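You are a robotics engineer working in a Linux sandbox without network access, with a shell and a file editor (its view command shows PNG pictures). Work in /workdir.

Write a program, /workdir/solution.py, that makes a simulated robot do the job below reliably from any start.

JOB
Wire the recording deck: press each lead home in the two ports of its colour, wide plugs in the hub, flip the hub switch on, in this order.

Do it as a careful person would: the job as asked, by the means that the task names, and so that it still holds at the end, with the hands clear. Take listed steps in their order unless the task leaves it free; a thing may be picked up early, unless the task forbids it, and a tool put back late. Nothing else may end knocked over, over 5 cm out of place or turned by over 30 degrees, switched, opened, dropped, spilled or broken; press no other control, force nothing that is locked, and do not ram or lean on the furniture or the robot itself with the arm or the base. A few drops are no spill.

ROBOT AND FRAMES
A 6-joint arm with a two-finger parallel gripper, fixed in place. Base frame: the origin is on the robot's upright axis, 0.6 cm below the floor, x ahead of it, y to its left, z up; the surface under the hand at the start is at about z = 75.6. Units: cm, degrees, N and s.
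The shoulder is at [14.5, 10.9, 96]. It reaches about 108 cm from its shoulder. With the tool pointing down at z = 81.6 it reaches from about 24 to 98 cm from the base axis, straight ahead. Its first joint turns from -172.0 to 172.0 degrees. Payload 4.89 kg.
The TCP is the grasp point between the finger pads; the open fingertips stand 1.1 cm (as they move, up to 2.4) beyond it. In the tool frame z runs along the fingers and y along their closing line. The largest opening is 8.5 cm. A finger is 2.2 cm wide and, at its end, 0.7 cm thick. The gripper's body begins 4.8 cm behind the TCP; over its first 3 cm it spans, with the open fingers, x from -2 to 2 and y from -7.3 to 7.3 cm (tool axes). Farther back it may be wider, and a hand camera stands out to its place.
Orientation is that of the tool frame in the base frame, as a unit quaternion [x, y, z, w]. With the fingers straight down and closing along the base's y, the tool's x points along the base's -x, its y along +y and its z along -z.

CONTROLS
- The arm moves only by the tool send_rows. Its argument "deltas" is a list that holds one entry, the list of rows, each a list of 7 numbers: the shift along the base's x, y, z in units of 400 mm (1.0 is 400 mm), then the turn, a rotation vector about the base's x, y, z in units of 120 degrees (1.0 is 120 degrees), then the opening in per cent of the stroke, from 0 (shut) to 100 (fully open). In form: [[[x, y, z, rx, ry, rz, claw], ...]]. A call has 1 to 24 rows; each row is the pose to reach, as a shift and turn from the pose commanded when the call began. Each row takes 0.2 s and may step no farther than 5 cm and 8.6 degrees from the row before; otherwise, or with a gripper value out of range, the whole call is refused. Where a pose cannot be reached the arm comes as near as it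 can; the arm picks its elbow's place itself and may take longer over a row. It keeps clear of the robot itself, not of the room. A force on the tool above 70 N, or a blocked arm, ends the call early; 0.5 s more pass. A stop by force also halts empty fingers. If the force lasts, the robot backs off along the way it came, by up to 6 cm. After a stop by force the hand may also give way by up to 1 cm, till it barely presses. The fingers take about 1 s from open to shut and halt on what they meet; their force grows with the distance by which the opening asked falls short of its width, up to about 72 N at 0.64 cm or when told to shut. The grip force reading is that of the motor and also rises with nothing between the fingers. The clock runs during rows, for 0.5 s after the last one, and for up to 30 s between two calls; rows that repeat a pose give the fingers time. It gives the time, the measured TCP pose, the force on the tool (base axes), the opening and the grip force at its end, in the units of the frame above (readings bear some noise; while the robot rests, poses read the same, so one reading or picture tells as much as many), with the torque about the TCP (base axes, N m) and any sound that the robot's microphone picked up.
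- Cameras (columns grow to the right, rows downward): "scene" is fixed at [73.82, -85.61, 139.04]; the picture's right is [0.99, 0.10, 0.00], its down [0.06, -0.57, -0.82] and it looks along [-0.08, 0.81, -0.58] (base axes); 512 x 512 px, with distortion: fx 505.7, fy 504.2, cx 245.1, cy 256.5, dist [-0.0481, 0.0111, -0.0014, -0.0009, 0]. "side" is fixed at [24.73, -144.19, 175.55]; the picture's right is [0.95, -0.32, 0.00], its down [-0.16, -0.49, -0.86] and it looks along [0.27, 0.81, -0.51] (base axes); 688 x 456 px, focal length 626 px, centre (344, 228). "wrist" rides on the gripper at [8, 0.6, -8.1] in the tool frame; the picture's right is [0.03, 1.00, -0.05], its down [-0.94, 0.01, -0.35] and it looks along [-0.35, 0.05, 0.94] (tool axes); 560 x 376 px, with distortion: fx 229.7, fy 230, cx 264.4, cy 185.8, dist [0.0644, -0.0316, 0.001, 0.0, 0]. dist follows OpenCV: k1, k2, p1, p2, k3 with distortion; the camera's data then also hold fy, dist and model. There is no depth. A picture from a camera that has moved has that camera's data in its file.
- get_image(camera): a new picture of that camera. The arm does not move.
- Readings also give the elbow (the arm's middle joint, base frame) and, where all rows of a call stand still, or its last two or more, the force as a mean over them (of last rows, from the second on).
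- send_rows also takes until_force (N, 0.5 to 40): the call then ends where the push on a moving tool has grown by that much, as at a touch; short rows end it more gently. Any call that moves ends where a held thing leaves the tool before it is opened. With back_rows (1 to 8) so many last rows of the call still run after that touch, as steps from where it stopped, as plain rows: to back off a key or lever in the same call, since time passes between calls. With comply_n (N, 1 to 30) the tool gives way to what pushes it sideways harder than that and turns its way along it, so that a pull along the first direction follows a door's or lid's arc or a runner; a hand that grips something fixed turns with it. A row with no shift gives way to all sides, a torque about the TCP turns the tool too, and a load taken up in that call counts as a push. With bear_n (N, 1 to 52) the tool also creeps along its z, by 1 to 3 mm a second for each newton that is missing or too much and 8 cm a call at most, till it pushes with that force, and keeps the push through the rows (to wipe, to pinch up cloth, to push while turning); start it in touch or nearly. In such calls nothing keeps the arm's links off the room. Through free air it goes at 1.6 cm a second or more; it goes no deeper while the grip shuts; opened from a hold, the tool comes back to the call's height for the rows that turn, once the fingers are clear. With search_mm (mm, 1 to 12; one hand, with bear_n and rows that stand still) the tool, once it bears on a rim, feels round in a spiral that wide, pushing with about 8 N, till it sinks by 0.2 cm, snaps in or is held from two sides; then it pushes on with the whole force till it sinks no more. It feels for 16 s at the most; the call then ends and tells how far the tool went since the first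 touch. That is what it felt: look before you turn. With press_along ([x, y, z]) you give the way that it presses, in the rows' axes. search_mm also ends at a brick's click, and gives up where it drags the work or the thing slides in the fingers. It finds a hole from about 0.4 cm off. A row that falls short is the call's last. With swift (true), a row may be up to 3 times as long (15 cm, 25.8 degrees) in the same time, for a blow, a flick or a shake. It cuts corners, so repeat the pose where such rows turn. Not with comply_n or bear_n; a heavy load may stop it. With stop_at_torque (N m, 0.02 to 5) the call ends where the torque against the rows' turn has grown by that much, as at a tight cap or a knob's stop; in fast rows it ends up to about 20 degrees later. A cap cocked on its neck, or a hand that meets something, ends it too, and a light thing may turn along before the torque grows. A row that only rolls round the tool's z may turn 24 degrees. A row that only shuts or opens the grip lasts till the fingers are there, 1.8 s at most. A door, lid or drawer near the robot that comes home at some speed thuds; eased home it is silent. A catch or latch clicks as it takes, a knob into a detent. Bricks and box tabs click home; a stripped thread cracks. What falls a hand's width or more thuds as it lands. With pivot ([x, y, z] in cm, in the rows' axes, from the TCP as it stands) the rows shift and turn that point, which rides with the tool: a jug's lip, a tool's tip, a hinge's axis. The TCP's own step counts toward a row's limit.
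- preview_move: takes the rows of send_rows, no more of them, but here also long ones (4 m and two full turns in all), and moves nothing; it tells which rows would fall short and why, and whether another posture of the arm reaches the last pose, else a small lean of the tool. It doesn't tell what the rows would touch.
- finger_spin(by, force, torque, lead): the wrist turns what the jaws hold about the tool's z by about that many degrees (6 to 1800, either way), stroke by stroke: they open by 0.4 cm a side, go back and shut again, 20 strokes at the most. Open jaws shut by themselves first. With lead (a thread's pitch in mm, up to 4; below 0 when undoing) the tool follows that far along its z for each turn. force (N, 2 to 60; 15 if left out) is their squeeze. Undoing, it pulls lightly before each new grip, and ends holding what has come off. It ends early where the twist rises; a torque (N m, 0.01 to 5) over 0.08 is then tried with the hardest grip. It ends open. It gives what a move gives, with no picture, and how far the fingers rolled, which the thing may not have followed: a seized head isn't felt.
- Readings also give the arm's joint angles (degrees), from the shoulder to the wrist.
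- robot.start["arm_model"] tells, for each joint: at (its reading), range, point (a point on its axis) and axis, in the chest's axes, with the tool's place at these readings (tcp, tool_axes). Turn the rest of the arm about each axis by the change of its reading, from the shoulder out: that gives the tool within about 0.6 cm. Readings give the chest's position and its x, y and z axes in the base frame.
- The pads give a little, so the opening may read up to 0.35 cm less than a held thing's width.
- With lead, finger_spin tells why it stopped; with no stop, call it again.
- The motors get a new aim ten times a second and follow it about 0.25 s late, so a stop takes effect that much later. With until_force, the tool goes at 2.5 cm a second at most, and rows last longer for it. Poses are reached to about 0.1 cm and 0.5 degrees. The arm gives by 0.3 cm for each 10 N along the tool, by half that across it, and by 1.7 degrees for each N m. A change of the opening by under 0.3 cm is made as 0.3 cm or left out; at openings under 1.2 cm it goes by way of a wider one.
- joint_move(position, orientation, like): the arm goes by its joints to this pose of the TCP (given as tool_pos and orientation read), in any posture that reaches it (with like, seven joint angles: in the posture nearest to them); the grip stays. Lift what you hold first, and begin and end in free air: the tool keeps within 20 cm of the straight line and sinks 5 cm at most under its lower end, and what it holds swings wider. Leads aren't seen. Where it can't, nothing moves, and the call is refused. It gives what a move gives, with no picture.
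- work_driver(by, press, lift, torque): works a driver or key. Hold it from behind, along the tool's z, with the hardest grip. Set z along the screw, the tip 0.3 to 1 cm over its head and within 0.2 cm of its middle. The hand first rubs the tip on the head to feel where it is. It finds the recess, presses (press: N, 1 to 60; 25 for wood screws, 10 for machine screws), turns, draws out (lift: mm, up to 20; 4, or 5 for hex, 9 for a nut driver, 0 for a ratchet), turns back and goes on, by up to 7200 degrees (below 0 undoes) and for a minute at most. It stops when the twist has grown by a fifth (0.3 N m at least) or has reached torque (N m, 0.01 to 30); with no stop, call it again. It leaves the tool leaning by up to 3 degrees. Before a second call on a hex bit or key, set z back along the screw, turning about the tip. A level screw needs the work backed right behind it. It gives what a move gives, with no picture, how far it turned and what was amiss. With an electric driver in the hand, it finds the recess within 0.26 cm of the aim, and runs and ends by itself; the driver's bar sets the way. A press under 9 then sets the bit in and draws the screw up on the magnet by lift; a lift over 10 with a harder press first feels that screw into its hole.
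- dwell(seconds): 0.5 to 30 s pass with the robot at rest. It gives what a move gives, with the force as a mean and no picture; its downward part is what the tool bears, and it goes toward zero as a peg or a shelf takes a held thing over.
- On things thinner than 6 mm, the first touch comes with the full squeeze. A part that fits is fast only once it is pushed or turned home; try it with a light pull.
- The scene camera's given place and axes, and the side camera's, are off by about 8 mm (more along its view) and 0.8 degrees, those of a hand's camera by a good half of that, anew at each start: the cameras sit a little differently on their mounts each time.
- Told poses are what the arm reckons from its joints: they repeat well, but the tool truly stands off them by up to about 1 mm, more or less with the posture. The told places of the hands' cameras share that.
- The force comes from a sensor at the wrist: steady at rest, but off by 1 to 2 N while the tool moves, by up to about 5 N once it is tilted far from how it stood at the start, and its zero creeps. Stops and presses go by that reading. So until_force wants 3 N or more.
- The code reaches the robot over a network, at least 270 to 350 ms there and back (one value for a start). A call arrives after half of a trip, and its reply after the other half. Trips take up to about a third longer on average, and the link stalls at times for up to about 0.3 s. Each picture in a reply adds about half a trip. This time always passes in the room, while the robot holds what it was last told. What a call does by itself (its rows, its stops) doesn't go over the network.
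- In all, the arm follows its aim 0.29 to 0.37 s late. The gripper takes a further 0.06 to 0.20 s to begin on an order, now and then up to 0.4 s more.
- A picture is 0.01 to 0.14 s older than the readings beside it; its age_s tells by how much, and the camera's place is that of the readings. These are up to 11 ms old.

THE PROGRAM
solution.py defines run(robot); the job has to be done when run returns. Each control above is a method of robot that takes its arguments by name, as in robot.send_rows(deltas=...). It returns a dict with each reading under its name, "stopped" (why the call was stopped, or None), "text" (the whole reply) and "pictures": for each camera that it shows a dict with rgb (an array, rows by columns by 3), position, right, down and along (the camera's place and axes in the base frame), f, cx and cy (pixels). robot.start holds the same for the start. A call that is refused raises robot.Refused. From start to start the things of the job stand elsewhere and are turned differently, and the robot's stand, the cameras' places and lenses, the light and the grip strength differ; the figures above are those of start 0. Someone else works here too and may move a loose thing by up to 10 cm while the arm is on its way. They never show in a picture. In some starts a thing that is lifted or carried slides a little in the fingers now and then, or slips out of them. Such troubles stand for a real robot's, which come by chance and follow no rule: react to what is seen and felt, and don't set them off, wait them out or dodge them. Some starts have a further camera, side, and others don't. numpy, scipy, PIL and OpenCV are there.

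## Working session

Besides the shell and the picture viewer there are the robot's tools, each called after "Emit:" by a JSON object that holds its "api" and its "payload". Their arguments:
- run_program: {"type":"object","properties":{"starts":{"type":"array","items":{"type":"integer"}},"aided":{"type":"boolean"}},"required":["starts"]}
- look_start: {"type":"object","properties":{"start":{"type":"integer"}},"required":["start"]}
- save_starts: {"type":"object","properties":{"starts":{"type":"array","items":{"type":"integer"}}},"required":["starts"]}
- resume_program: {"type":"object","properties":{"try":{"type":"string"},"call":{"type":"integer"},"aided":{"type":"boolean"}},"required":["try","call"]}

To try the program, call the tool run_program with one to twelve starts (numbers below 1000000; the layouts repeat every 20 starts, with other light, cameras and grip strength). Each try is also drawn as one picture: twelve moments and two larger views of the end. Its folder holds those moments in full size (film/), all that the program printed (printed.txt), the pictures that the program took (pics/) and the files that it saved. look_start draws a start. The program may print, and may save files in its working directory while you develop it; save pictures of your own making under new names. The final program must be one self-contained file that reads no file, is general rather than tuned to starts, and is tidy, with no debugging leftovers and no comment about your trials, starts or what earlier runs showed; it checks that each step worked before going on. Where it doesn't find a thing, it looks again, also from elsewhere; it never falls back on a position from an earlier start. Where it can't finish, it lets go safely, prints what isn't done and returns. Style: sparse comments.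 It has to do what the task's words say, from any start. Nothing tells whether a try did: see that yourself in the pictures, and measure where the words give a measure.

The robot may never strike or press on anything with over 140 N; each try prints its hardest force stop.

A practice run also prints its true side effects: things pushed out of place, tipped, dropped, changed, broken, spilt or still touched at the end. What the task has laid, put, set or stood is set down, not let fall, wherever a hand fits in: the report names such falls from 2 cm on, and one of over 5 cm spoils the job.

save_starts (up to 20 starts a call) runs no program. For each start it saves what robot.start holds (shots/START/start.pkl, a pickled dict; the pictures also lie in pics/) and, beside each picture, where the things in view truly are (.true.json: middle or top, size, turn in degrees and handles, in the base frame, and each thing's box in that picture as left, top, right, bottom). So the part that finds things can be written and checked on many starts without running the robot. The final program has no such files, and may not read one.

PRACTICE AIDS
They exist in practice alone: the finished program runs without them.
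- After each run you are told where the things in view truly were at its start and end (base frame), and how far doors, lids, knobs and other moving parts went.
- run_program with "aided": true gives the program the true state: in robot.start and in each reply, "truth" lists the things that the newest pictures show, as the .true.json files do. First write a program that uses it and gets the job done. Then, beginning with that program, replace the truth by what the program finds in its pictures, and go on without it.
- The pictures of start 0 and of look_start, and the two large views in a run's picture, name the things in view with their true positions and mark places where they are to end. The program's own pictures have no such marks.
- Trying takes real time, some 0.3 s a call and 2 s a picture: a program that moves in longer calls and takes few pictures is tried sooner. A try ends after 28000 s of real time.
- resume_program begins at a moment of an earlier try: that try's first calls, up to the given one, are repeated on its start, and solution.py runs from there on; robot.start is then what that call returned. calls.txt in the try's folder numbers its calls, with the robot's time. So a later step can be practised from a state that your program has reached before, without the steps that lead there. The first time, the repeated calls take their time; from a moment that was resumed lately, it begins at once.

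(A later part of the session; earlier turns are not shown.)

```bash
cd /workdir && cat src/c_arm.py src/d_ports.py
```

```text
TOOL_DOWN = np.diag([-1.0, 1.0, -1.0])
STROKE = 8.52


def attitude(yaw=0.0, lean=0.0, roll=0.0):
    """Tool axes; with a lean the fingers point toward the ports and the hand stays back."""
    return rot("z", yaw) @ rot("x", roll) @ rot("y", -lean) @ TOOL_DOWN


class Arm:
    """The robot's controls, with all poses in one working frame."""

    def __init__(self, robot):
        self.robot = robot
        self.frame = Pose()
        self.reply = robot.start
        self.aim = self.home = self.measured()
        self.gap = robot.start["opening"]
        self.told_mount = self.aim.inv() * View(robot.start["pictures"]["wrist"]).told
        self.mount_fix = Pose()
        self.latched = 0

    def measured(self):
        return Pose(self.reply["tool_pos"], Rotation.from_quat(self.reply["orientation"]).as_matrix())

    @property
    def pose(self):
        return self.frame.inv() * self.measured()

    @property
    def force(self):
        return np.asarray(self.reply.get("mean force", self.reply["force"])) @ self.frame.R

    @property
    def mount(self):
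        return self.told_mount * self.mount_fix

    def heard(self, sound):
        return sound in str(self.reply.get("heard"))

    def listen(self, reply):
        """Counts the plugs that are fast: each snaps as it goes home and pops as it comes loose."""
        sounds = str(reply.get("heard"))
        self.latched += sounds.count("snap") - sounds.count("pop")
        return reply

    def send(self, poses, **options):
        """Runs through the poses, a row each; tells whether the call was stopped."""
        poses = [self.frame * pose for pose in poses]
        for first in range(0, len(poses), 24):
            part = poses[first:first + 24]
            rows = [[*(pose.p - self.aim.p) / 40,
                     *Rotation.from_matrix(pose.R @ self.aim.R.T).as_rotvec(degrees=True) / 120,
                     np.clip(100 * self.gap / STROKE, 0, 100)] for pose in part]
            self.reply = self.listen(self.robot.send_rows(deltas=[np.array(rows).tolist()], **options))
            self.aim = part[-1]
            if self.reply["stopped"]:
                self.aim = self.measured()
                return True
        return False

    def move(self, *goals, step=4.0, turn=8.0, rest=1, gap=None, **options):
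        if gap is not None:
            self.gap = gap
        here, poses = self.frame.inv() * self.aim, []
        for goal in goals:
            poses += between(here, goal, step, turn)
            here = goal
        return self.send(poses + [here] * rest, **options)

    def picture(self, camera):
        return View(self.listen(self.robot.get_image(camera=camera))["pictures"][camera])

    def look(self):
        self.aim = self.measured()
        view = self.picture("wrist")
        view.gap = self.reply["opening"]
        return self.place(view)

    def place(self, view):
        view.pose = self.frame.inv() * view.told * self.mount_fix
        mask_fingers(view, view.pose * self.mount.inv(), view.gap)
        return view


LABEL_SIZE = (2.6, 2.8)
PORT_Z = 2.4
PORT_COUNT = 12
PAD_HALF = 1.1
PAD_THICK = 0.72


def tip_reach(gap):
    """How far the fingertips stand beyond the TCP at this opening."""
    return np.interp(gap, (0, 1.2, 2.6, 4.0, 6.0, STROKE), (2.42, 2.41, 2.34, 2.21, 1.87, 1.1))


def finger_boxes(gap):
    """The fingers as boxes (low corner, high corner) in the tool frame."""
    tip, half = tip_reach(gap), gap / 2
    one = np.array([[(-PAD_HALF, half, tip - 3.8), (PAD_HALF, half + PAD_THICK, tip)],
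                    [(-0.8, half + 0.5, tip - 4.0), (0.8, half + 1.45, tip - 1.3)],
                    [(-1.95, half + 0.2, tip - 9.0), (1.95, half + 1.9, tip - 3.8)],
                    [(-1.4, half + 1.0, tip - 9.0), (1.4, half + 4.2, tip - 4.4)]])
    return np.concatenate([one, one * (1, -1, 1)])


def mask_fingers(view, tool, gap):
    clear = np.ones(view.rgb.shape[:2], np.uint8)
    for low, high in finger_boxes(gap):
        corners = view.project(tool(lattice(*zip(low, high)).reshape(-1, 3)))
        cv2.fillConvexPoly(clear, cv2.convexHull(np.round(corners).astype(np.int32)), 0)
    view.clear = clear.astype(np.float32)


def seen(view, points, margin=0):
    clear = view.clear
    if margin:
        clear = cv2.erode(clear, np.ones((2 * margin + 1,) * 2, np.uint8))
    return sample(clear, view.project(points)) > 0.99


def label_response(view, face):
    """How much each place of the face (1 mm cells, y by z) looks like the middle of a label."""
    uv = view.project(face)
    image = np.log(sample(view.rgb, uv) + 12)
    hy, hz = (int(round(5 * s)) for s in LABEL_SIZE)
    upright, level = cv2.blur(image, (2 * hz - 7, 1)), cv2.blur(image, (1, 2 * hy - 7))

    def ring(out):
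        return np.array([np.roll(upright, s * (hy + out), 0) for s in (1, -1)]
                        + [np.roll(level, s * (hz + out), 1) for s in (1, -1)])

    inner = ring(-4)
    fill = inner.mean(0)
    drop = np.abs(fill - ring(1)).max(-1)
    uneven = np.abs(inner - fill).max(-1).mean(0)
    response = np.clip(0.5 * drop.min(0) + 0.5 * np.minimum(drop, 0.6).mean(0) - uneven, 0, 0.5)
    sight = face - view.pose.p
    facing = sight[..., 0] > 0.45 * np.linalg.norm(sight, axis=-1)
    clear = cv2.blur(sample(view.clear, uv), (2 * hz, 2 * hy)) > 0.97
    return np.where(clear & facing, response, np.nan)


def labels_on(views, plane):
    """The most label-like places in one level row on this plane, and their strengths."""
    face = plane(lattice(0, np.arange(-36, 36, 0.1), np.arange(-2.0, 6.8, 0.1)))
    maps = np.array([label_response(v, face) for v in views])
    spread = np.array([cv2.GaussianBlur(np.nan_to_num(m), (0, 0), 1.5) for m in maps])
    mean = spread.sum(0) / np.maximum(np.isfinite(maps).sum(0), 2)
    row = np.argmax((mean ** 2).sum(0))
    line = mean[:, max(row - 2, 0):row + 3].max(1)
    line[:20] = line[-20:] = 0
    peaks = np.flatnonzero((line == ndimage.maximum_filter1d(line, 55)) & (line > 0.03))
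    peaks = np.sort(peaks[np.argsort(-line[peaks])[:PORT_COUNT]])
    return face[peaks, row], line[peaks]


def find_labels(views):
    """The clearest labels, from the plane on which all the views agree."""
    def trial(x, yaw):
        places, strengths = labels_on(views, Pose((x, 0, 0), rot("z", yaw)))
        return strengths.sum(), x, yaw, places[strengths > 0.4 * strengths.max(initial=0)]

    best = max((trial(x, 0) for x in np.arange(-5, 5.1, 1.0)), key=lambda t: t[0])
    for step in (0.8, 0.4):
        best = max((trial(best[1] + step * i, best[2] + 1.5 * step * j)
                    for i in (-1, 0, 1) for j in (-1, 0, 1)), key=lambda t: t[0])
    return best[3]


def label_sights(view, port):
    """Where a label's edges are mirror images: a list of (pixel, direction in which it holds)."""
    sight = port - view.pose.p
    if sight[0] < 0.5 * np.linalg.norm(sight):
        return []
    face = port + lattice(0, np.arange(-30, 31) / 10, np.arange(-30, 31) / 10)
    response = cv2.GaussianBlur(np.nan_to_num(label_response(view, face)), (0, 0), 1)[17:-17, 17:-17]
    port = face[17:-17, 17:-17].reshape(-1, 3)[response.argmax()]
    if response.max() < 0.06 or not seen(view, port + lattice(0, (-1.7, 0, 1.7), (-1.8, 0, 1.8)), 6).all():
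        return []
    middle, out, along = port.copy(), np.arange(-0.7, 0.701, 0.02), np.linspace(-0.9, 0.9, 19)
    clean = {}
    for reach in (10, 5, 3):
        for axis, half in ((1, LABEL_SIZE[0] / 2), (2, LABEL_SIZE[1] / 2)):
            slopes = []
            for side in (1, -1):
                points = np.zeros((len(out), len(along), 3))
                points[..., axis], points[..., 3 - axis] = side * (half + out[:, None]), along
                profile = sample(view.rgb, view.project(middle + points)).mean(1)
                slopes.append(ndimage.gaussian_filter1d(profile, 1.5, axis=0, order=1))
            window = np.exp(-0.5 * ((out[:, None] - 0.05) / 0.22) ** 4)
            shifts = np.arange(-reach, reach + 1)
            one = np.array([np.roll(slopes[0], -s, 0) * window for s in shifts])
            two = np.array([np.roll(slopes[1], s, 0) * window for s in shifts])
            match = (one * two).sum((1, 2))
            likeness = match / np.sqrt((one ** 2).sum((1, 2)) * (two ** 2).sum((1, 2)) + 1e-9)
            k = int(np.clip(np.argmax(match), 1, len(shifts) - 2))
            a, b, c = match[k - 1:k + 2]
            middle[axis] += 0.02 * (shifts[k] + np.clip(0.5 * (a - c) / min(a - 2 * b + c, -1e-9), -1, 1))
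            clean[axis] = likeness[k] > 0.87
    if not clean[1]:
        return []
    if not clean[2]:
        middle[2] = port[2]
    pixel = view.project(middle)
    lines = [view.project(middle + 0.1 * np.eye(3)[3 - axis]) - pixel for axis in clean if clean[axis]]
    return [(*pixel, *np.array([-line[1], line[0]]) / np.linalg.norm(line)) for line in lines]


def adjust(views, ports, fix):
    """Fits the ports and the error of the camera's mount to all sightings of the labels."""
    told = [v.pose * fix.inv() for v in views]
    sights = [np.array([(k, *sight) for k, port in enumerate(ports) for sight in label_sights(v, port)])
              .reshape(-1, 5) for v in views]
    which = [s[:, 0].astype(int) for s in sights]
    count = len(ports)

    def unpack(x):
        row = Pose((x[6], 0, x[7]), rotvec((x[8], 0, x[9])))
        places = row(lattice(0, x[10:10 + count], PORT_Z))
        return Pose(x[:3], rotvec(x[3:6])), row, places, x[10 + count:].reshape(-1, 3)

    def misses(x):
        mount, _, places, wobble = unpack(x)
        return np.concatenate([
            ((v.project(places[k], (t * mount).shifted(*w)) - s[:, 1:3]) * s[:, 3:]).sum(1)
            for v, t, k, s, w in zip(views, told, which, sights, wobble)])

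    def residuals(x):
        return np.concatenate([misses(x) / 0.15, x[:3] / 0.5, x[3:6] / 0.012, [x[8] / 0.003],
                               x[10:10 + count] - ports[:, 1], x[10 + count:] / 0.02])

    slope, x0 = np.polyfit(ports[:, 1], ports[:, 0], 1)
    start = np.r_[fix.p, Rotation.from_matrix(fix.R).as_rotvec(), x0, ports[:, 2].mean() - PORT_Z,
                  0, -slope, ports[:, 1], np.zeros(3 * len(views))]
    x = least_squares(residuals, start, loss="soft_l1", x_scale="jac", max_nfev=40).x
    fix, row, places, _ = unpack(x)
    sightings = np.bincount(np.concatenate(which)[abs(misses(x)) < 0.5], minlength=count) #DEV
    note('  adjust', fix.p, sightings, len(misses(x)) - sightings.sum(), np.median(abs(misses(x))).round(3), abs(unpack(x)[3]).max().round(2)) #DEV
    return row, row.inv()(places), fix


def survey(arm):
    """Sets the arm's frame on the deck, calibrates its camera and returns the ports and views."""
    def tour(stations):
        for x, y, z, *angles in stations:
            arm.move(Pose((x, y, z), attitude(*angles)), rest=2)
            views.append(arm.look())

    def refine(ports):
        if len(ports) < 4:
            return ports
        row, ports, arm.mount_fix = adjust(views, ports, arm.mount_fix)
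        arm.frame = arm.frame * row
        for view in views:
            arm.place(view)
        return ports

    views = []
    tour([(-16, y, 17, 0, 20) for y in (-16, 0, 16)])
    ports = refine(find_labels(views))
    if len(ports) < 4:
        return ports, views
    tour([(-7, 20, 8, 0, 12), (-7, 20, 7, 25, 28), (-8, 12, 9, -25, 25, 15), (-7, 8, 7, 0, 12),
          (-7, 0, 7, 35, 25), (-8, -2, 9, -35, 25, -20), (-7, -8, 7, 0, 12), (-8, -14, 9, 30, 25, 20),
          (-8, -24, 8, -25, 25), (-7, -24, 8, 0, 12)])
    refine(refine(ports))
    return refine(labels_on(views[3:], Pose())[0]), views


def deck_shift(views, places):
    """How far the deck has slid from its frame, and how many sightings of its labels agree."""
    xs, ys = np.arange(-4.5, 4.6, 0.3), np.arange(-35, 35, 0.1)
    faces = [lattice(x, ys, PORT_Z + np.arange(-18, 19) / 10) for x in xs]
    likeness = np.float32([sum(np.nan_to_num(label_response(view, face))[:, 16:21].max(1) for view in views)
                           for face in faces])
    trials = lattice(np.arange(-4, 4.1, 0.2), np.arange(-5, 5.1, 0.2), np.arange(-0.12, 0.121, 0.006)).reshape(-1, 3)
    spots = np.stack([(trials[:, 1:2] + places[:, 1] - ys[0]) / 0.1,
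                      (trials[:, :1] - trials[:, 2:] * places[:, 1] - xs[0]) / 0.3], -1)
    guess = trials[sample(likeness, spots).sum(1).argmax()]

    def moved(x):
        return Pose((*x[:2], 0), rotvec((0, 0, x[2])))

    sights = [(view, place, np.array(sight)) for view in views for place in places
              for sight in label_sights(view, moved(guess)(place))]

    def residuals(x):
        misses = [(view.project(moved(x)(place)) - sight[:2]) @ sight[2:] for view, place, sight in sights]
        return np.r_[np.array(misses) / 0.2, (x - guess) / (0.3, 0.3, 0.015)]

    x = least_squares(residuals, guess, loss="cauchy", x_scale="jac").x
    note('  shift', guess * (1, 1, 27), x * (1, 1, 27), len(sights), (abs(residuals(x)[:-3]) < 2.5).sum()) #DEV
    return moved(x), np.sum(abs(residuals(x)[:-3]) < 2.5)
```

```bash
cd /workdir && cat src/e_plugs.py
```

```text
Kind = namedtuple("Kind", "name half_width half_height rounding tip tip_half_width")
WIDE = Kind("wide", 0.85, 0.45, 0.15, 1.0, 0.6)
NARROW = Kind("narrow", 0.65, 0.45, 0.15, 0.8, 0.42)
JACK = Kind("round", 0.6, 0.55, 0.33, 1.5, 0.18)
BARREL = Kind("round", 0.6, 0.55, 0.33, 1.0, 0.25)
LEADS = {"red": (WIDE, NARROW), "orange": (JACK, JACK), "yellow": (WIDE, NARROW),
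         "green": (WIDE, NARROW), "blue": (BARREL, BARREL), "white": (WIDE, NARROW)}
HUES = {"red": (-35, 13), "orange": (13, 34), "yellow": (34, 68), "green": (90, 165),
        "blue": (195, 250)}
BODY_HALF = 1.3
SLEEVE_END = -2.1

# A plug's frame lies in the middle of its body, x toward its metal tip.
Plug = namedtuple("Plug", "colour kind pose score")
Port = namedtuple("Port", "colour kind y")
# A lead's lane is the range of y that it takes up in front of the ports.
Lead = namedtuple("Lead", "colour plugs ends cord lane")


def seat(port):
    return Pose((-BODY_HALF - 0.05, port.y, PORT_Z))


def on_ground(points):
    """The points of the plate, or of the table beside it, that lie under these."""
    x, y, _ = np.moveaxis(points, -1, 0)
    beside = (abs(y) > DECK_SIZE[1] / 2 + 0.2) | (x < -FACE_FROM_MIDDLE - DECK_SIZE[0] / 2)
    return np.stack([x, y, -DECK_THICK * beside], -1)


def flat(pose):
    return Pose(on_ground(pose.p), rot("z", pose.yaw))


def ramp(values, low, high):
    return np.clip((values - low) / (high - low), 0, 1)


def paint(view, points, mask=None):
    """Marks the convex outline of these points in a mask of the view's size."""
    mask = np.zeros(view.rgb.shape[:2], np.uint8) if mask is None else mask
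    pixels = np.clip(view.project(points).reshape(-1, 2), -2000, 2000)
    return cv2.fillConvexPoly(mask, cv2.convexHull(np.round(pixels * 4).astype(np.int32)), 1, shift=2)


def background(image, size):
    small = np.clip(image * 50, 0, 255).astype(np.uint8)[::4, ::4]
    return cv2.resize(cv2.medianBlur(small, size), image.shape[1::-1]).astype(np.float32) / 50


def table_colour(view):
    rim = deck_outline(1.2) - (FACE_FROM_MIDDLE, 0, DECK_THICK)
    rim = rim[seen(view, rim)]
    return np.median(sample(view.balanced, view.project(rim)), 0) if len(rim) else np.ones(3)


def read_colours(view):
    """Adds to the view, for each colour, how surely (member) and strongly (tint) pixels show it."""
    hx, hy = DECK_SIZE[0] / 2 + FACE_FROM_MIDDLE - 1.5, DECK_SIZE[1] / 2 - 0.7
    plate = lattice(np.linspace(-hx, 0, 28), np.linspace(-hy, hy, 64), 0).reshape(-1, 3)
    plate = plate[(plate - view.pose.p) @ view.pose.R[:, 2] > 1]
    on_plate = paint(view, plate) > 0
    rgb = cv2.GaussianBlur(view.rgb, (0, 0), 0.6) + 1
    bare = on_plate & (view.clear > 0)
    view.balanced = rgb = rgb / np.median(rgb[bare][::7], 0)
    hue = (cv2.cvtColor(rgb, cv2.COLOR_RGB2HSV)[..., 0] + 60) % 360 - 60
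    high, low = rgb.max(-1), rgb.min(-1)
    vivid = (high - low) / np.sqrt(high + 0.1)

    shade = rgb / high[..., None]
    table = table_colour(view)
    around = background(np.where(on_plate[..., None], table, rgb), 11) + 0.01
    away = np.minimum(*(np.abs(shade - tone / tone.max(-1, keepdims=True)).max(-1) for tone in (table, around)))
    inside = paint(view, np.vstack([plate, plate + (5, 0, 0)])) > 0
    unlike_table = np.where(inside, 1, ramp(away, 0.1, 0.2)).astype(np.float32)

    view.member, view.tint = {}, {}
    for colour, (first, last) in HUES.items():
        level = 0.25 if colour == "green" else 0.4
        in_band = ramp(hue, first - 3, first + 3) * ramp(hue, last + 3, last - 3)
        view.member[colour] = in_band * ramp(vivid, 0.7 * level, 1.3 * level) * unlike_table
        view.tint[colour] = in_band * (high - low)
    window = np.ones((int(3.6 * view.focal[0] / max(view.pose.p[2] - 3, 8)),) * 2, np.uint8)
    ground = np.maximum(background(np.where(bare, low, 1), 31), cv2.morphologyEx(low, cv2.MORPH_OPEN, window))
    pale = ramp(low / high, 0.64, 0.76)
    view.member["white"] = ramp(low / np.maximum(ground, 0.7), 1.35, 1.85) * pale * unlike_table
    view.tint["white"] = low
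    view.lead = np.clip(sum(view.member.values()), 0, 1)
    strength = np.where(view.member["white"] > 0.1, low - ground, high - low)
    view.thin = view.lead * ramp(strength / (cv2.dilate(strength, np.ones((5, 5))) + 1e-3), 0.35, 0.6)
    view.free = view.clear
    return view


def label_colour(views, place):
    """The colour of the label at this place, from the view that faces it best."""
    spots = place + lattice(0, (-0.9, 0, 0.9), (-0.9, 0.9)).reshape(-1, 3)
    views = [v for v in views if seen(v, spots, 4).all()]
    views.sort(key=lambda v: np.linalg.norm(v.pose.p - place))
    rgb = np.median([sample(v.balanced, v.project(spots)) for v in views[:3]], (0, 1))
    hue, saturation, _ = cv2.cvtColor(np.float32([[rgb]]), cv2.COLOR_RGB2HSV)[0, 0]
    if saturation < 0.37:
        return "white"
    hue = (hue + 60) % 360 - 60
    return min(HUES, key=lambda colour: max(HUES[colour][0] - hue, hue - HUES[colour][1]))


def box(x0, x1, half_y, half_z):
    return lattice((x0, x1), (-half_y, half_y), (-half_z, half_z)).reshape(-1, 3)


def plug_parts(kind, grow=0.0):
    """Corners of the body, the sleeve with the start of the cord, and the metal tip."""
    return (box(-BODY_HALF - grow, BODY_HALF + grow, kind.half_width + grow, kind.half_height + grow),
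            box(SLEEVE_END - 0.5, -BODY_HALF, 0.33 + grow, 0.3 + grow),
            box(BODY_HALF, BODY_HALF + kind.tip + grow, kind.tip_half_width + grow, 0.22 + grow))


def within(pixels, corners):
    hull = cv2.convexHull(corners.astype(np.float32))[:, 0]
    edge, arm = np.roll(hull, -1, 0) - hull, pixels[:, None] - hull
    side = edge[:, 0] * arm[..., 1] - edge[:, 1] * arm[..., 0]
    return (side >= 0).all(1) | (side <= 0).all(1)


def silhouette(plug, view):
    """Points on the plug's outline in this view and their outward normals, in its own frame."""
    kind, pose = plug.kind, plug.pose
    eye = pose.inv()(view.pose.p)
    core = plug_parts(kind, -kind.rounding)[0]
    ring = core[cv2.convexHull(view.project(pose(core)).astype(np.float32), returnPoints=False)[:, 0]]
    edges = np.roll(ring, -1, 0) - ring
    normals = np.cross(edges, ring - eye)
    spans = np.linalg.norm(normals, axis=1)
    normals *= (np.sign((normals * ring).sum(1)) / spans)[:, None]
    counts = np.round(spans / np.linalg.norm(eye) / 0.15).astype(int)
    index = np.repeat(np.arange(len(ring)), counts)
    share = np.concatenate([(np.arange(n) + 0.5) / max(n, 1) for n in counts])[:, None]
    normals = normals[index]
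    points = ring[index] + share * edges[index] + kind.rounding * normals

    body, sleeve = (view.project(pose(part)) for part in plug_parts(kind, 0.05)[:2])
    beyond = view.project(pose(points + 0.1 * normals))
    keep = ~within(beyond, sleeve)
    flank = np.cross((1, 0, 0), eye) / np.hypot(*eye[1:])
    flanks = np.repeat([flank, -flank], 4, 0)
    xs = np.tile(np.linspace(-1.55, -2.0, 4), 2)[:, None]
    cone = xs * (1, 0, 0) + (0.36 + 0.11 * (xs + BODY_HALF)) * flanks
    shown = ~within(view.project(pose(cone + 0.1 * flanks)), body)
    return np.vstack([points[keep], cone[shown]]), np.vstack([normals[keep], flanks[shown]])


def find_edges(plug, view, reach):
    """Outline points with the pixels where the plug's colour ends, the normals and what is visible."""
    points, normals = silhouette(plug, view)
    pixels = view.project(plug.pose(points))
    outward = (view.project(plug.pose(points + 0.05 * normals)) - pixels) / 0.05
    scale = np.linalg.norm(outward, axis=1, keepdims=True)
    outward /= scale
    span = max(reach * scale.mean(), 2.0)
    steps = np.arange(-span - 3, span + 3.01, 0.25)
    line = pixels[:, None] + steps[:, None] * outward[:, None]
    tint = sample(view.tint[plug.colour], line)
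    fall = -ndimage.gaussian_filter1d(tint, 2, axis=1, order=1, mode="nearest") * 4
    inner, outer = np.roll(tint, 7, 1), np.roll(tint, -10, 1)
    if plug.colour == "white":
        ends = outer < inner * np.where(np.roll(sample(view.member["white"], line), -10, 1) < 0.5, 0.85, 0.7)
    else:
        member = sample(view.member[plug.colour], line)
        ends = (np.roll(member, 6, 1) > 0.5) & (outer < 0.5 * inner)
        fall *= 1 - 0.8 * np.roll(member, -12, 1)
    merit = fall * ends * (np.abs(steps) <= span) * np.exp(-0.5 * (steps / span) ** 2)
    merit *= (fall >= np.roll(fall, 1, 1)) & (fall > np.roll(fall, -1, 1))
    best, rows = merit.argmax(1), np.arange(len(points))
    visible = sample(view.free, pixels) > 0.9
    found = visible & (merit[rows, best] > 0.025)
    return points[found], line[rows, best][found], outward[found], visible.sum()


def fit_plug(plug, views, prior, spread, reaches=(0.3, 0.2, 0.12)):
    """Fits the plug to its outlines near a prior pose (spread: cm and degrees in its own axes).

    The score of the result is the share of the visible outline that was met."""
    spread = np.r_[spread[:3], np.radians(spread[3:])]
    start = prior.inv() * plug.pose
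    x = np.r_[start.p, cv2.Rodrigues(start.R)[0].ravel()]
    for reach in reaches:
        edges = [find_edges(plug, view, reach) for view in views]

        def misses(x):
            pose = prior * Pose(x[:3], rotvec(x[3:]))
            return np.concatenate([((view.project(pose(points)) - pixels) * outward).sum(1)
                                   for view, (points, pixels, outward, _) in zip(views, edges)])

        first = misses(x)
        slopes = np.array([misses(x + 1e-3 * e) - first for e in np.eye(6)]).T / 1e-3
        change = np.zeros(6)
        for scale in (reach * 8, reach * 5, 0.5):
            weights = 1 / (1 + ((first + slopes @ change) / scale) ** 2) / 0.8 ** 2
            change = -np.linalg.solve(slopes.T * weights @ slopes + np.diag(spread ** -2.0),
                                      slopes.T * weights @ first + x / spread ** 2)
        x = x + change
        met = np.exp(-0.5 * ((first + slopes @ change) / 0.8) ** 2).sum()
        plug = plug._replace(pose=prior * Pose(x[:3], rotvec(x[3:])),
                             score=met / (sum(e[3] for e in edges) + 5))
    return plug


def coverage(plug, views, points):
    """How well these points of the plug show its colour; other leads in front count by half."""
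    total = weight = 0
    for view in views:
        pixels = view.project(plug.pose(points))
        own, free = sample(view.member[plug.colour], pixels), sample(view.free, pixels)
        hidden = sample(view.lead, pixels) - own
        total += (free * (own + 0.1 * hidden)).sum()
        weight += (free * (1 - 0.7 * hidden)).sum()
    return (total + 0.5) / (weight + 1)


def body_points(kind):
    return lattice(np.linspace(-1.1, 1.1, 7), np.linspace(-1, 1, 5) * (kind.half_width - 0.15),
                   kind.half_height - 0.2).reshape(-1, 3)


def refine_lying(plug, views):
    """Refines a plug that lies on the deck and scores how well it explains the views."""
    views = [v for v in views if seen(v, plug.pose(body_points(plug.kind))).mean() > 0.5]
    if not views:
        return plug._replace(score=0.0)
    plug = fit_plug(plug, views, flat(plug.pose).shifted(z=plug.kind.half_height), (0.5, 0.5, 0.1, 4, 4, 15))
    body = coverage(plug, views, body_points(plug.kind))
    sleeve = coverage(plug, views, lattice(np.linspace(-1.5, -2.5, 6), 0, 0))
    ahead = coverage(plug, views, lattice(BODY_HALF + plug.kind.tip + np.linspace(0.3, 0.9, 4), 0, 0))
    level = flat(plug.pose).shifted(z=plug.kind.half_height)
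    if plug.pose.p[2] < level.p[2] + 0.2:
        plug = plug._replace(pose=level)
    around = coverage(plug, views, lattice((-2, -1, 0, 1), (-1.3, 1.3), 0).reshape(-1, 3))
    score = (0.3 + 0.7 * plug.score) * body * (0.4 + 0.6 * sleeve) * (1 - 0.15 * ahead) * (1 - 0.7 * around ** 3)
    return plug._replace(score=score)


CELL = 0.1
MAP_X, MAP_Y = np.arange(-34, 0.01, CELL), np.arange(-46, 36.01, CELL)


def on_map(image, points):
    return sample(image, (points[..., 1::-1] - (MAP_Y[0], MAP_X[0])) / CELL)


def top_maps(views):
    """For each colour, the deck seen from above; the steepest views count most."""
    cells = on_ground(lattice(MAP_X, MAP_Y, 0)) + (0, 0, 0.6)
    sums = {colour: [0, 1e-4] for colour in LEADS}
    for view in views:
        pixels, sight = view.project(cells), cells - view.pose.p
        weight = sample(view.free, pixels) * (sight[..., 2] ** 2 / (sight ** 2).sum(-1)) ** 3
        lead = sample(view.lead, pixels)
        for colour, pair in sums.items():
            own = sample(view.member[colour], pixels)
            pair[0] += weight * (own + 0.04 * (lead - own))
            pair[1] += weight * (1 - 0.85 * (lead - own))
    return {colour: (total / weight).astype(np.float32) for colour, (total, weight) in sums.items()}


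def plug_guesses(top, colour, kind):
    """The poses at which a template of body and sleeve matches a top map best."""
    i, j = np.nonzero(cv2.blur(top, (9, 9))[::2, ::2] > 0.6)
    spots = on_ground(lattice(MAP_X, MAP_Y, 0)[2 * i, 2 * j]) + (0, 0, kind.half_height)
    spots = spots[on_map(cv2.blur(top, (61, 61)), spots) < 0.6]
    w = kind.half_width
    zones = [(1.0, lattice(np.linspace(-1.15, 1.15, 6), (0.15 - w, 0, w - 0.15), 0)),
             (0.4, lattice((-1.6, -1.9, -2.2, -2.5), 0, 0)),
             (-0.3, lattice((-1, -0.35, 0.35, 1), (-w - 0.3, w + 0.3), 0)),
             (-0.2, lattice((-1.75, -2.1), (-0.7, 0.7), 0)),
             (-0.2, lattice((1.7, BODY_HALF + kind.tip + 0.4), (0.1 - w, 0, w - 0.1), 0))]
    yaws = np.arange(-180, 180, 10)
    turns = rot("z", yaws[:, None])
    scores = np.zeros((len(spots), len(yaws)))
    for weight, zone in zones if len(spots) else ():
        turned = np.einsum("aij,kj->aki", turns, zone.reshape(-1, 3))
        scores += weight * on_map(top, spots[:, None, None] + turned).mean(-1)
    guesses = []
    while len(guesses) < 6 and scores.max(initial=0) > 0.6:
        k, a = np.unravel_index(scores.argmax(), scores.shape)
        if len(guesses) > 1 and scores[k, a] < 0.75 * guesses[1].score:
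            break
        guesses.append(Plug(colour, kind, Pose(spots[k], turns[a]), scores[k, a]))
        scores[np.ix_(np.linalg.norm(spots - spots[k], axis=1) < 0.85, abs(wrap(yaws - yaws[a])) < 45)] = 0
    return guesses


def overlap(one, two):
    inside = np.abs(two.pose.inv()(one.pose(body_points(one.kind))))
    return np.mean((inside[:, 0] < BODY_HALF) & (inside[:, 1] < two.kind.half_width))


def find_plugs(views, tops, ports):
    """The loose plugs that belong into these ports, as far as the views show them."""
    plugs = []
    for colour in LEADS:
        kinds = [port.kind for port in ports if port.colour == colour]
        found = {}
        for kind in set(kinds):
            fits = [refine_lying(guess, views) for guess in plug_guesses(tops[colour], colour, kind)]
            found[kind] = [plug for plug in fits if plug.score > 0.35] + [None]

        def worth(choice):
            clash = len(choice) == 2 and max(overlap(*choice), overlap(*choice[::-1]))
            return sum(plug.score - 0.25 for plug in choice) - 1.5 * clash

        choices = [[plug for plug in pick if plug] for pick in product(*(found[k] for k in kinds))]
        plugs += max(choices, key=worth)
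    return plugs


def distance_to(places, points):
    return cKDTree(places[:, :2]).query(points[..., :2])[0]


def find_lead(colour, top, plugs):
    """A lead as its top map shows it, or None; thick places stand in for plugs that weren't found."""
    cells = lattice(MAP_X, MAP_Y, 0.3)
    cord = (top > 0.4) & (cv2.blur(top, (45, 45)) < 0.6)
    pieces = ndimage.label(cv2.dilate(np.uint8(cord), np.ones((15, 15))))[0]
    sizes = np.bincount(pieces[cord & (cells[..., 0] > -26)], minlength=1)
    if sizes.max() < 200:
        return None
    cord &= np.isin(pieces, np.flatnonzero(sizes > 0.25 * sizes.max()))
    plugs = [plug for plug in plugs if plug.colour == colour]
    thickness = cv2.blur(np.float32(cord), (13, 13))
    ends = [plug.pose.p for plug in plugs] or cells[thickness > 0.9 * thickness.max()]
    ys = np.r_[cells[cord & (cells[..., 0] > -16)][:, 1], np.array(ends)[:, 1]]
    return Lead(colour, plugs, np.array(ends), cells[cord][::3], np.percentile(ys, (1, 99)))
```

```bash
cd /workdir && cat src/f_grasp.py src/f_plan.py
```

```text
WALL_Y = 33.7
HUB_HALF = 10.8
SHUT_REACH = 2.41
PINCH_GAP = 1.5
LOW_FLOOR, HIGH_FLOOR = 0.07, 0.47
LOCAL_X, LOCAL_Y = np.arange(-12, 5.01, CELL), np.arange(-7, 7.01, CELL)

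# A firm grasp is good for pressing the plug home; any other only serves to lay it elsewhere.
# With a landing, the fingers come down there shut and push raised cords aside on their way in.
Grasp = namedtuple("Grasp", "cost tool gap firm on_body landing")


@lru_cache(maxsize=None)
def hand_points(gap):
    """Points all over the gripper, in the tool frame."""
    half = gap / 2
    links = [(1.1, half, half, 0, 3.8), (1.1, half + PAD_THICK, half + PAD_THICK, 0, 3.8),
             (0.8, half + 1.45, half + 1.45, 1.3, 3), (0.8, half + 1.45, half + 3.0, 3, 4.2),
             (1.95, half + 0.2, 0.5, 3.8, 10), (1.95, half + 1.9, 2.2, 3.8, 10),
             (1.2, half + 3.0, 6.5, 4.2, 8), (1.2, 6.5, 6.5, 8, 10),
             (4.0, 1.5, 1.5, 10.2, 24), (1.6, 4.2, 4.2, 10.2, 24), (4.5, 4.5, 4.5, 24, 34)]
    points = [(x * deep, side * (y0 + t * (y1 - y0)), SHUT_REACH - h0 - t * (h1 - h0))
              for deep, y0, y1, h0, h1 in links
              for x, side, t in product((-1, 0, 1), (-1, 1), np.linspace(0, 1, 5))]
    camera, connector = box(6, 10.3, 2.8, 2.2) - (0, 0, 8.7), box(-6.5, -3.5, 2.2, 2.5) - (0, 0, 11.5)
    return np.vstack([points, camera, connector])


class Deck:
    """The ports, those of them that hold their plugs, and the room left for the hand."""

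    def __init__(self, frame, ports):
        self.frame, self.ports, self.seated = frame, ports, set()
        self.first_frame = frame
        self.microphone_y = max((p.y for p in ports if p.colour == "orange"), key=abs)

    @property
    def vacant(self):
        return [port for port in self.ports if port not in self.seated]

    @property
    def slid(self):
        middle = (-FACE_FROM_MIDDLE, 0, 0)
        return np.linalg.norm(self.frame(middle) - self.first_frame(middle))

    def span(self, colour):
        return np.sort([port.y for port in self.ports if port.colour == colour])

    def begun(self, colour):
        return any(port.colour == colour for port in self.seated)

    def open(self, span):
        return not any(span[0] < port.y < span[1] for port in self.seated)

    def crossed(self, lead, frame=Pose()):
        """Whether the lead's plugs lie in the other order than their ports, along this frame's y."""
        plugs = sorted(lead.plugs, key=lambda plug: frame.inv()(plug.pose.p)[1])
        ports = sorted((port for port in self.ports if port.colour == lead.colour), key=lambda port: port.y)
        return len(plugs) == 2 and plugs[0].kind != ports[0].kind

    def fits(self, tool, gap, wall=WALL_Y):
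        x, y, z = tool(hand_points(round(gap, 1))).T
        blocked = (y > wall) | (x > -0.1) & (z < np.where(y > HUB_HALF, 6.5, 5.1))
        blocked |= (x > 2.4) & (z < 7.5)
        blocked |= (x > 0.8) & (z < 9.8) & (abs(y - self.microphone_y) < 2.2)
        for port in self.seated:
            blocked |= (x > -3.7) & (z < 3.1) & (abs(y - port.y) < port.kind.half_width + 0.15)
        place = self.frame(tool.p)
        wrist = heading(tool) + wrap(self.frame.yaw - np.degrees(np.arctan2(place[1], place[0])) + 12)
        return abs(wrist) < 160 and not blocked.any()

    def admits(self, port, hold, leeway=0.0):
        """Whether there is room for the hand once a plug held like this is home."""
        return self.fits(seat(port).shifted(x=-leeway) * hold.inv(), 2 * port.kind.half_width, WALL_Y + 0.6)


def by_wall(port):
    return port.y > WALL_Y - 8


def heading(tool):
    return np.degrees(np.arctan2(-tool.R[0, 1], tool.R[1, 1]))


def centred(pose, tool):
    """Where a plug comes to lie in the tool frame as the pads close on its flanks."""
    local = tool.inv() * pose
    along = local.R[:, 0] * (1, 0, 1)
    along /= np.linalg.norm(along)
    across = np.array([0, np.sign(local.R[1, 1]), 0])
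    return Pose(local.p * (1, 0, 1), np.c_[along, across, np.cross(along, across)])


def hull(views, points, layer):
    """How surely these points are filled: the least that any view which sees them shows."""
    least = np.full(points.shape[:-1], 2, np.float32)
    for view in views:
        least = np.minimum(least, sample(layer(view) + 2 * (1 - view.free), view.project(points), 2.0))
    return np.where(least > 1.01, 0, least)


def on_local(image, points):
    return sample(image, (points[..., ::-1] - (LOCAL_Y[0], LOCAL_X[0])) / CELL)


def direction(degrees):
    return np.stack([np.cos(np.radians(degrees)), np.sin(np.radians(degrees))], -1)


def trace_cord(own):
    """Follows the cord from the sleeve on a local map: rows of x, y and heading, 0.4 cm apart."""
    own = cv2.GaussianBlur(own, (0, 0), 1.5)
    path = [(SLEEVE_END, 0.0, 0.0)]
    bends = lattice(*[(0, -4, 4, -9, 9, -15, 15)] * 2, 0).reshape(-1, 3)[:, (0, 1, 1, 2, 2)]
    while len(path) < 19:
        angles = path[-1][2] + bends.cumsum(1)
        ahead = path[-1][:2] - 0.4 * direction(angles).cumsum(1)
        merit = on_local(own, ahead) @ (0.3, 0.25, 0.15, 0.15, 0.15) - 0.0003 * (bends ** 2).sum(1)
        best = merit.argmax()
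        if merit[best] < 0.2:
            break
        path.append((*ahead[best, 0], angles[best, 0]))


def surroundings(plug, plugs, views, deck):
    """Local maps round a plug: other plugs, lying, low and raised cords; and the course of its own cord."""
    ground = flat(plug.pose)(lattice(LOCAL_X, LOCAL_Y, 0))
    views = sorted(views, key=lambda v: np.linalg.norm(v.pose.p - plug.pose.p))[:4]
    solid = np.zeros(ground.shape[:2], np.float32)
    for other in plugs:
        x, y, _ = np.moveaxis(flat(other.pose).inv()(ground), -1, 0)
        solid += (abs(x) < BODY_HALF + 0.05) & (abs(y) < other.kind.half_width + 0.05)
        solid += (x > SLEEVE_END) & (x < 0) & (abs(y) < 0.35)
        solid += (x > 0) & (x < BODY_HALF + other.kind.tip) & (abs(y) < other.kind.tip_half_width)
    cord = trace_cord(np.maximum(*(hull(views, ground + (0, 0, z), lambda v: v.member[plug.colour]) for z in (0.2, 0.5))))
    cells = lattice(LOCAL_X, LOCAL_Y, 0)[..., :2]
    gaps = cKDTree(outline_of(plug.kind, cord)).query(cells, distance_upper_bound=0.3)[0]
    outside = np.float32(ramp(gaps, 0.12, 0.22) * (abs(cells[..., 1]) >= half_widths(plug.kind, cells[..., 0])))

    lying, low, raised = (outside * hull(views, ground + (0, 0, z), lambda v: v.thin) for z in (0.25, 0.8, 1.15))
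    raised = np.maximum(raised, hull(views, ground + (0, 0, 1.2), lambda v: (1 - v.member[plug.colour]) * v.thin))
    for colour, z in product({port.colour for port in deck.seated}, (1.6, 2, 2.4, 2.8)):
        cords = hull(views, ground + (0, 0, z), lambda v: v.member[colour] * v.thin)
        raised = np.maximum(raised, cords * outside if colour == plug.colour else cords)
    return np.dstack([solid * outside, lying, low, ramp(raised, 0.3, 0.8)]), cord


def half_widths(kind, xs):
    return np.select([xs < SLEEVE_END, xs < -BODY_HALF - 0.01, xs < BODY_HALF + 0.01, xs < BODY_HALF + kind.tip],
                     [0, 0.35, kind.half_width, kind.tip_half_width])


def outline_of(kind, cord):
    xs = np.arange(SLEEVE_END, BODY_HALF + kind.tip, 0.1)
    fine = ndimage.zoom(cord, (4, 1), order=1, mode="nearest")
    return np.vstack([np.c_[xs, side * half_widths(kind, xs)] for side in (-1, 1)]
                     + [fine[:, :2] + r * direction(fine[:, 2] + 90) for r in (-0.2, 0, 0.2)]
                     + [lattice(x, np.linspace(-1, 1, 15) * kind.half_width, 0)[:, :2] for x in (-BODY_HALF, BODY_HALF)])


def finger_places(kind, clutter, cord):
    """Yields places for the open fingers round body or cord, with what stands in their way."""
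    outline = outline_of(kind, cord)
    anchors = [(x, 0, 0, skew) for x in (-0.45, -0.15, -0.8, 0.3, 0.8, 1.3, 1.75, -1.25, -1.75)
               for skew in (0, -12, 12, -25, 25, -40, 40)]
    anchors += [(*row, skew) for row in cord[2:-2:2] for skew in (0, -15, 15, -35, 35, -55, 55)]
    lengthwise, outward = np.linspace(-1.15, 1.15, 13)[:, None, None], np.arange(-2.45, 1.3, 0.1)[:, None]
    for x, y, angle, skew in anchors:
        along, across = direction(angle + skew), direction(angle + skew + 90)
        near = outline[abs((outline - (x, y)) @ along) < PAD_HALF + 0.15] - (x, y)
        faces, in_way = [], np.zeros(5)
        for side in (across, -across):
            edge = (near @ side).max()
            strips = on_local(clutter, (x, y) + lengthwise * along + (edge + outward) * side).sum(0)
            swept = (0.02 * strips * (edge + outward > 0)).cumsum(0)[-5:]
            choices = np.c_[np.minimum(swept / (0.03, 0.2, 0.3, 0.3), (9, 1, 1, 1)), (0.3, 0.14, 0.05, 0.01, 0)]
            best = np.argmin(choices @ (2, 1, 0.5, 0.5, 1))
            faces.append(edge + 0.12 + 0.1 * best)
            in_way += choices[best]
        middle = (x, y) + across * (faces[0] - faces[1]) / 2
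        yield middle, angle + skew, sum(faces), np.copysign(np.hypot(x, y), x), abs(skew), in_way


def landing_place(middle, angle, clutter, cord):
    """Where shut fingers best come down beside raised cords, on the same side as the plug's cord, and its cost."""
    axes = direction(np.array([angle, angle + 90]))
    offsets = lattice((0, -0.7, -1.4), np.arange(-3, 3.1, 0.3), 0).reshape(-1, 3)[:, :2]
    places = middle + offsets @ axes
    footprint = lattice(np.linspace(-1.4, 1.4, 15), np.linspace(-1.1, 1.1, 23), 0).reshape(-1, 3)[:, :2] @ axes
    solid, _, _, raised = 0.02 * on_local(clutter, places[:, None] + footprint).sum(1).T
    to_cord = np.linspace(places, cord[:8][-1, :2], 60)
    parted = on_local(cv2.blur(clutter[..., 3], (3, 3)), to_cord).max(0)
    costs = 3.2 * np.minimum((solid + raised) / 0.3, 1) + 2 * parted + 0.1 * np.linalg.norm(offsets, axis=1)
    return places[costs.argmin()], costs.min()


def hand_at(middle, floor, angle, lean):
    """The tool's pose with the lowest edge of its fingertips at the height of the floor."""
    tips = Pose((*middle, floor + PAD_HALF * abs(np.sin(np.radians(lean)))), attitude(angle, lean))
    return tips * Pose((0, 0, -SHUT_REACH))


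def repeats(tool, tried):
    return sum(2 * np.exp(-np.sum((tool.p - t.p) ** 2) - np.sum((tool.R - t.R) ** 2)) for t in tried)


def plan_grasp(plug, port, plugs, views, deck, tried=()):
    """The best grasp of a loose plug; tool poses that were tried in vain are avoided."""
    clutter, cord = surroundings(plug, plugs, views, deck)
    options = []
    for middle, angle, gap, offset, skew, in_way in finger_places(plug.kind, clutter, cord):
        solid, lying, low, raised, tight = in_way
        on_body, floor = abs(offset) < 2, LOW_FLOOR
        landing, approach = None, 3.2 * raised
        if on_body and approach > 0.5:
            place, cost = landing_place(middle, angle, clutter, cord)
            if 0.4 + cost + low < approach:
                landing, approach = place, 0.4 + cost + low
        cost = 2 * solid + approach + tight + 0.012 * skew
        if not on_body:
            cost += 0.7 + 0.07 * abs(offset) + 1.6 * lying
        elif lying > 0.4:
            cost, floor = cost + 0.8 + 0.4 * abs(offset + 0.45), HIGH_FLOOR
        else:
            cost += 1.6 * lying + 0.25 * abs(offset + 0.45)
        leans = {8: 0, 2: 0.05, 20: 0.2, -12: 0.3, 33: 0.5, -25: 0.5}
        if floor == HIGH_FLOOR or offset > 0.5:
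            leans = {2: 0, 8: 0.15, -12: 0.7, 20: 0.9}
        for (lean, extra), flip in product(leans.items(), (0, 180)):
            firm = -0.9 < offset < 0 and skew < 30 and 0 < lean < 10 and not flip
            place = (middle, floor, angle + flip, lean, gap, on_body, landing)
            options.append((cost + extra + 2 + flip / 300, False, place))
            if firm:
                options.append((cost + extra, True, place))

    ground, best = flat(plug.pose), Grasp(np.inf, None, 0, False, False, None)
    top = plug.pose.p[2] - ground.p[2] + plug.kind.half_height
    for cost, firm, (middle, floor, angle, lean, gap, on_body, landing) in sorted(options, key=lambda o: o[0]):
        if cost >= best.cost:
            break
        tool = ground * hand_at(middle, floor, angle, lean)
        landing = None if landing is None else ground * hand_at(landing, top + 0.15, angle, lean)
        cost += repeats(tool, tried)
        if cost < best.cost and deck.fits(tool, gap) and (not landing or deck.fits(landing, 0)):
            if not firm or deck.admits(port, centred(plug.pose, tool)):
                best = Grasp(cost, tool, gap, firm, on_body, landing)
    return best


def plan_pinch(lead, wish, view, deck, tried):
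    """A pinch of the cord where the wish costs least: its cost, place, tool pose and opening.

    The place's x points across the cord, to the side where the plugs lie."""
    spot = lead.cord[wish(lead.cord).argmin()]
    origin = spot + (4, 0, 0)
    cells = origin + lattice(LOCAL_X, LOCAL_Y, 0)
    pixels = view.project(cells)
    own, leads = sample(view.member[lead.colour] * view.thin, pixels), sample(view.thin, pixels)
    points = cells[(own > 0.5) & (distance_to(lead.cord, cells) < 1)][:, :2]
    lengthwise, outward = np.linspace(-1.3, 1.3, 14)[:, None, None], np.arange(-23, 24) / 10
    best = np.inf, None, None, 0
    for point in points[::6]:
        near = points[np.linalg.norm(points - point, axis=1) < 1.2]
        if len(near) < 20:
            continue
        middle = near.mean(0)
        spreads, axes = np.linalg.eigh(np.cov(near.T))
        across = axes[:, 0] * np.sign(axes[:, 0] @ (lead.ends.mean(0)[:2] - middle))
        patch = middle - origin[:2] + lengthwise * axes[:, 1] + outward[:, None] * across
        others, itself = on_local(leads - own, patch).sum(0), on_local(own, patch).sum(0)
        in_way, gap = min(((others + itself * (abs(outward) > gap / 2 - 0.1))[abs(outward) < gap / 2 + 0.9].sum() - gap, gap)
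                          for gap in (PINCH_GAP, 2.1, 2.8))
        cost = wish(middle) + 0.03 * in_way + 2 * ramp(spreads[1], 0.35, 0.15)
        place = Pose((*middle, 0), rot("z", np.degrees(np.arctan2(across[1], across[0]))))
        floor = on_ground(place(box(-1.5, 1.5, PAD_HALF, 0)))[:, 2].max() * 1.1 - 0.03
        for side, lean in product((90, -90), (0, 20, 35)):
            tool = place * hand_at((0, 0), floor, side, lean)
            total = cost + lean / 40 + 0.2 * ((side < 0) != deck.crossed(lead, place)) + repeats(tool, tried)
            if total < best[0] and deck.fits(tool, gap):
                best = total, place, tool, gap
    return best


BERTHS = np.linspace(-27, 27, 11)
HALF_LANE = 4.6
LOOP_LENGTH = 17.3


def shared(one, two):
    """How far ranges overlap; below zero, the gap between them."""
    return np.minimum(one[..., 1], two[..., 1]) - np.maximum(one[..., 0], two[..., 0])


def remote(lane, span):
    return ramp(shared(lane, span), -2, -14)


def touch(one, two):
    """How far two leads lie across each other, from 0 to 1."""
    return (distance_to(one.cord, two.cord).min() < 0.45) * ramp(shared(one.lane, two.lane), 0.5, 3.5)


def stacking(contact, levels):
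    """How much the lead of each column lies on top of the lead of each row."""
    return (levels > levels[:, None]) * contact


def plan_work(leads, levels, efforts, deck):
    """The next lead, with the berth to lay it in, or with None if it is to be wired.

    A seated cord traps what lies under it, so leads are moved until they can be wired in an
    order in which each lies on top and comes to lie over no loose one."""
    count = len(leads)
    spans = np.array([deck.span(lead.colour) for lead in leads])
    begun = np.array([deck.begun(lead.colour) for lead in leads])
    ranks = np.array(list(permutations(range(count))))
    precedes = (ranks[:, :, None] < ranks[:, None]).reshape(len(ranks), -1).astype(float)
    encloses = shared(spans[:, None], spans) >= np.ptp(spans, axis=1)
    berths = BERTHS[:, None] + (-HALF_LANE, HALF_LANE)
    crossed = sum((0.7 * ramp(shared(berths, deck.span(port.colour)), 0, 3) for port in deck.seated), 0 * BERTHS)

    def weigh(spent, step, lanes, contact, levels):
        stack = stacking(contact, levels)
        buries = ramp(shared(spans[:, None] + (-2, 2), lanes), 0.3, 3.5)
        orders = precedes @ (3 * buries + 3 * stack + 2.5 * encloses + 4 * begun).ravel()
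        fetching = np.maximum(1.6 * remote(lanes, spans), 0.8 * stack.max(0)).sum() + 0.3 * stack.sum()
        step = step or (leads[ranks[orders.argmin()].argmin()], None)
        return spent + orders.min() + fetching, spent, step, lanes, contact, levels

    contact = np.array([[touch(one, two) for one in leads] for two in leads])
    best = weigh(0, None, np.array([lead.lane for lead in leads]), contact, levels)
    plans = [best]
    for depth in range(5):
        longer = []
        for _, spent, step, lanes, contact, levels in plans:
            costs = spent + efforts + 9 * begun + 3 * stacking(contact, levels).sum(1)
            for k, b in np.argwhere((costs[:, None] < best[0]) & (abs(lanes.mean(1)[:, None] - BERTHS) > 6)):
                moved, touching = np.arange(count) == k, contact.copy()
                touching[k] = touching[:, k] = ramp(shared(berths[b], lanes), 0, 2.5)
                longer.append(weigh(costs[k] + crossed[b], step if depth else (leads[k], BERTHS[b]),
                                    np.where(moved[:, None], berths[b], lanes), touching,
                                    np.where(moved, levels.max() + 1, levels)))
        plans = sorted(longer, key=lambda plan: plan[0])[:50]
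        best = min([best] + plans, key=lambda plan: plan[0])
    note('  plan', round(best[0], 1), ' '.join(f'{l.colour[0].upper()}[{l.lane[0]:.0f},{l.lane[1]:.0f}]{len(l.plugs)}' + (f'>{q.mean():.0f}' if q[0] != l.lane[0] else '') for l, q in zip(leads, best[3]))) #DEV
    return best[2]


def loop_place(colour, middle, leeway, tops):
    """Where the bend of a lead is best laid so that it and its plugs rest on the bare deck."""
    others = np.clip(sum(top for other, top in tops.items() if other != colour), 0, 1)
    crowd = cv2.blur(others, (55, 45))
    places = lattice(np.arange(-25.5, -22.4, 0.5), np.arange(BERTHS[0], BERTHS[-1], 0.5), 0).reshape(-1, 3)
    cost = ((places[:, 1] - middle) / leeway) ** 2 + 0.1 * abs(places[:, 0] + 25)
    cost += 6 * on_map(cv2.blur(others, (27, 33)), places)
    cost += sum(6 * on_map(crowd, places + (LOOP_LENGTH, y, 0)) for y in (-3.7, 3.7))
    return places[cost.argmin()]


def free_spots(colour, start, leads, tops, deck):
    """Places for laying down the end of a lead that lies at start, the best first, with their costs."""
    spots = lattice(np.arange(-14, -5.4, 0.75), np.arange(-27, 24.1, 0.75), 0).reshape(-1, 3)
    others = np.clip(sum(tops.values()) - 0.7 * tops[colour], 0, 1)
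    way = distance_to(start[None], spots)
    cost = 14 * on_map(cv2.blur(others, (50, 55)), spots) + 0.08 * way + 1.5 * ramp(way, 4, 2)
    cost += 0.05 * abs(spots[:, 0] + 8) + 0.03 * np.maximum(-shared(spots[:, (1, 1)], deck.span(colour)), 0)
    for lead in leads:
        if lead.colour != colour:
            cost += ramp(shared(spots[:, (1, 1)], lead.lane), -3, 0)
            continue
        for mate in (plug.pose.p for plug in lead.plugs if np.linalg.norm(plug.pose.p - start) > 0.9):
            cost += 2 * ramp(distance_to(mate[None], spots), 6.5, 3)
            cost += 1.5 * ((spots[:, 1] - mate[1]) * (start[1] - mate[1]) < 0)
    order = np.argsort(cost)
    return spots[order], cost[order]
```

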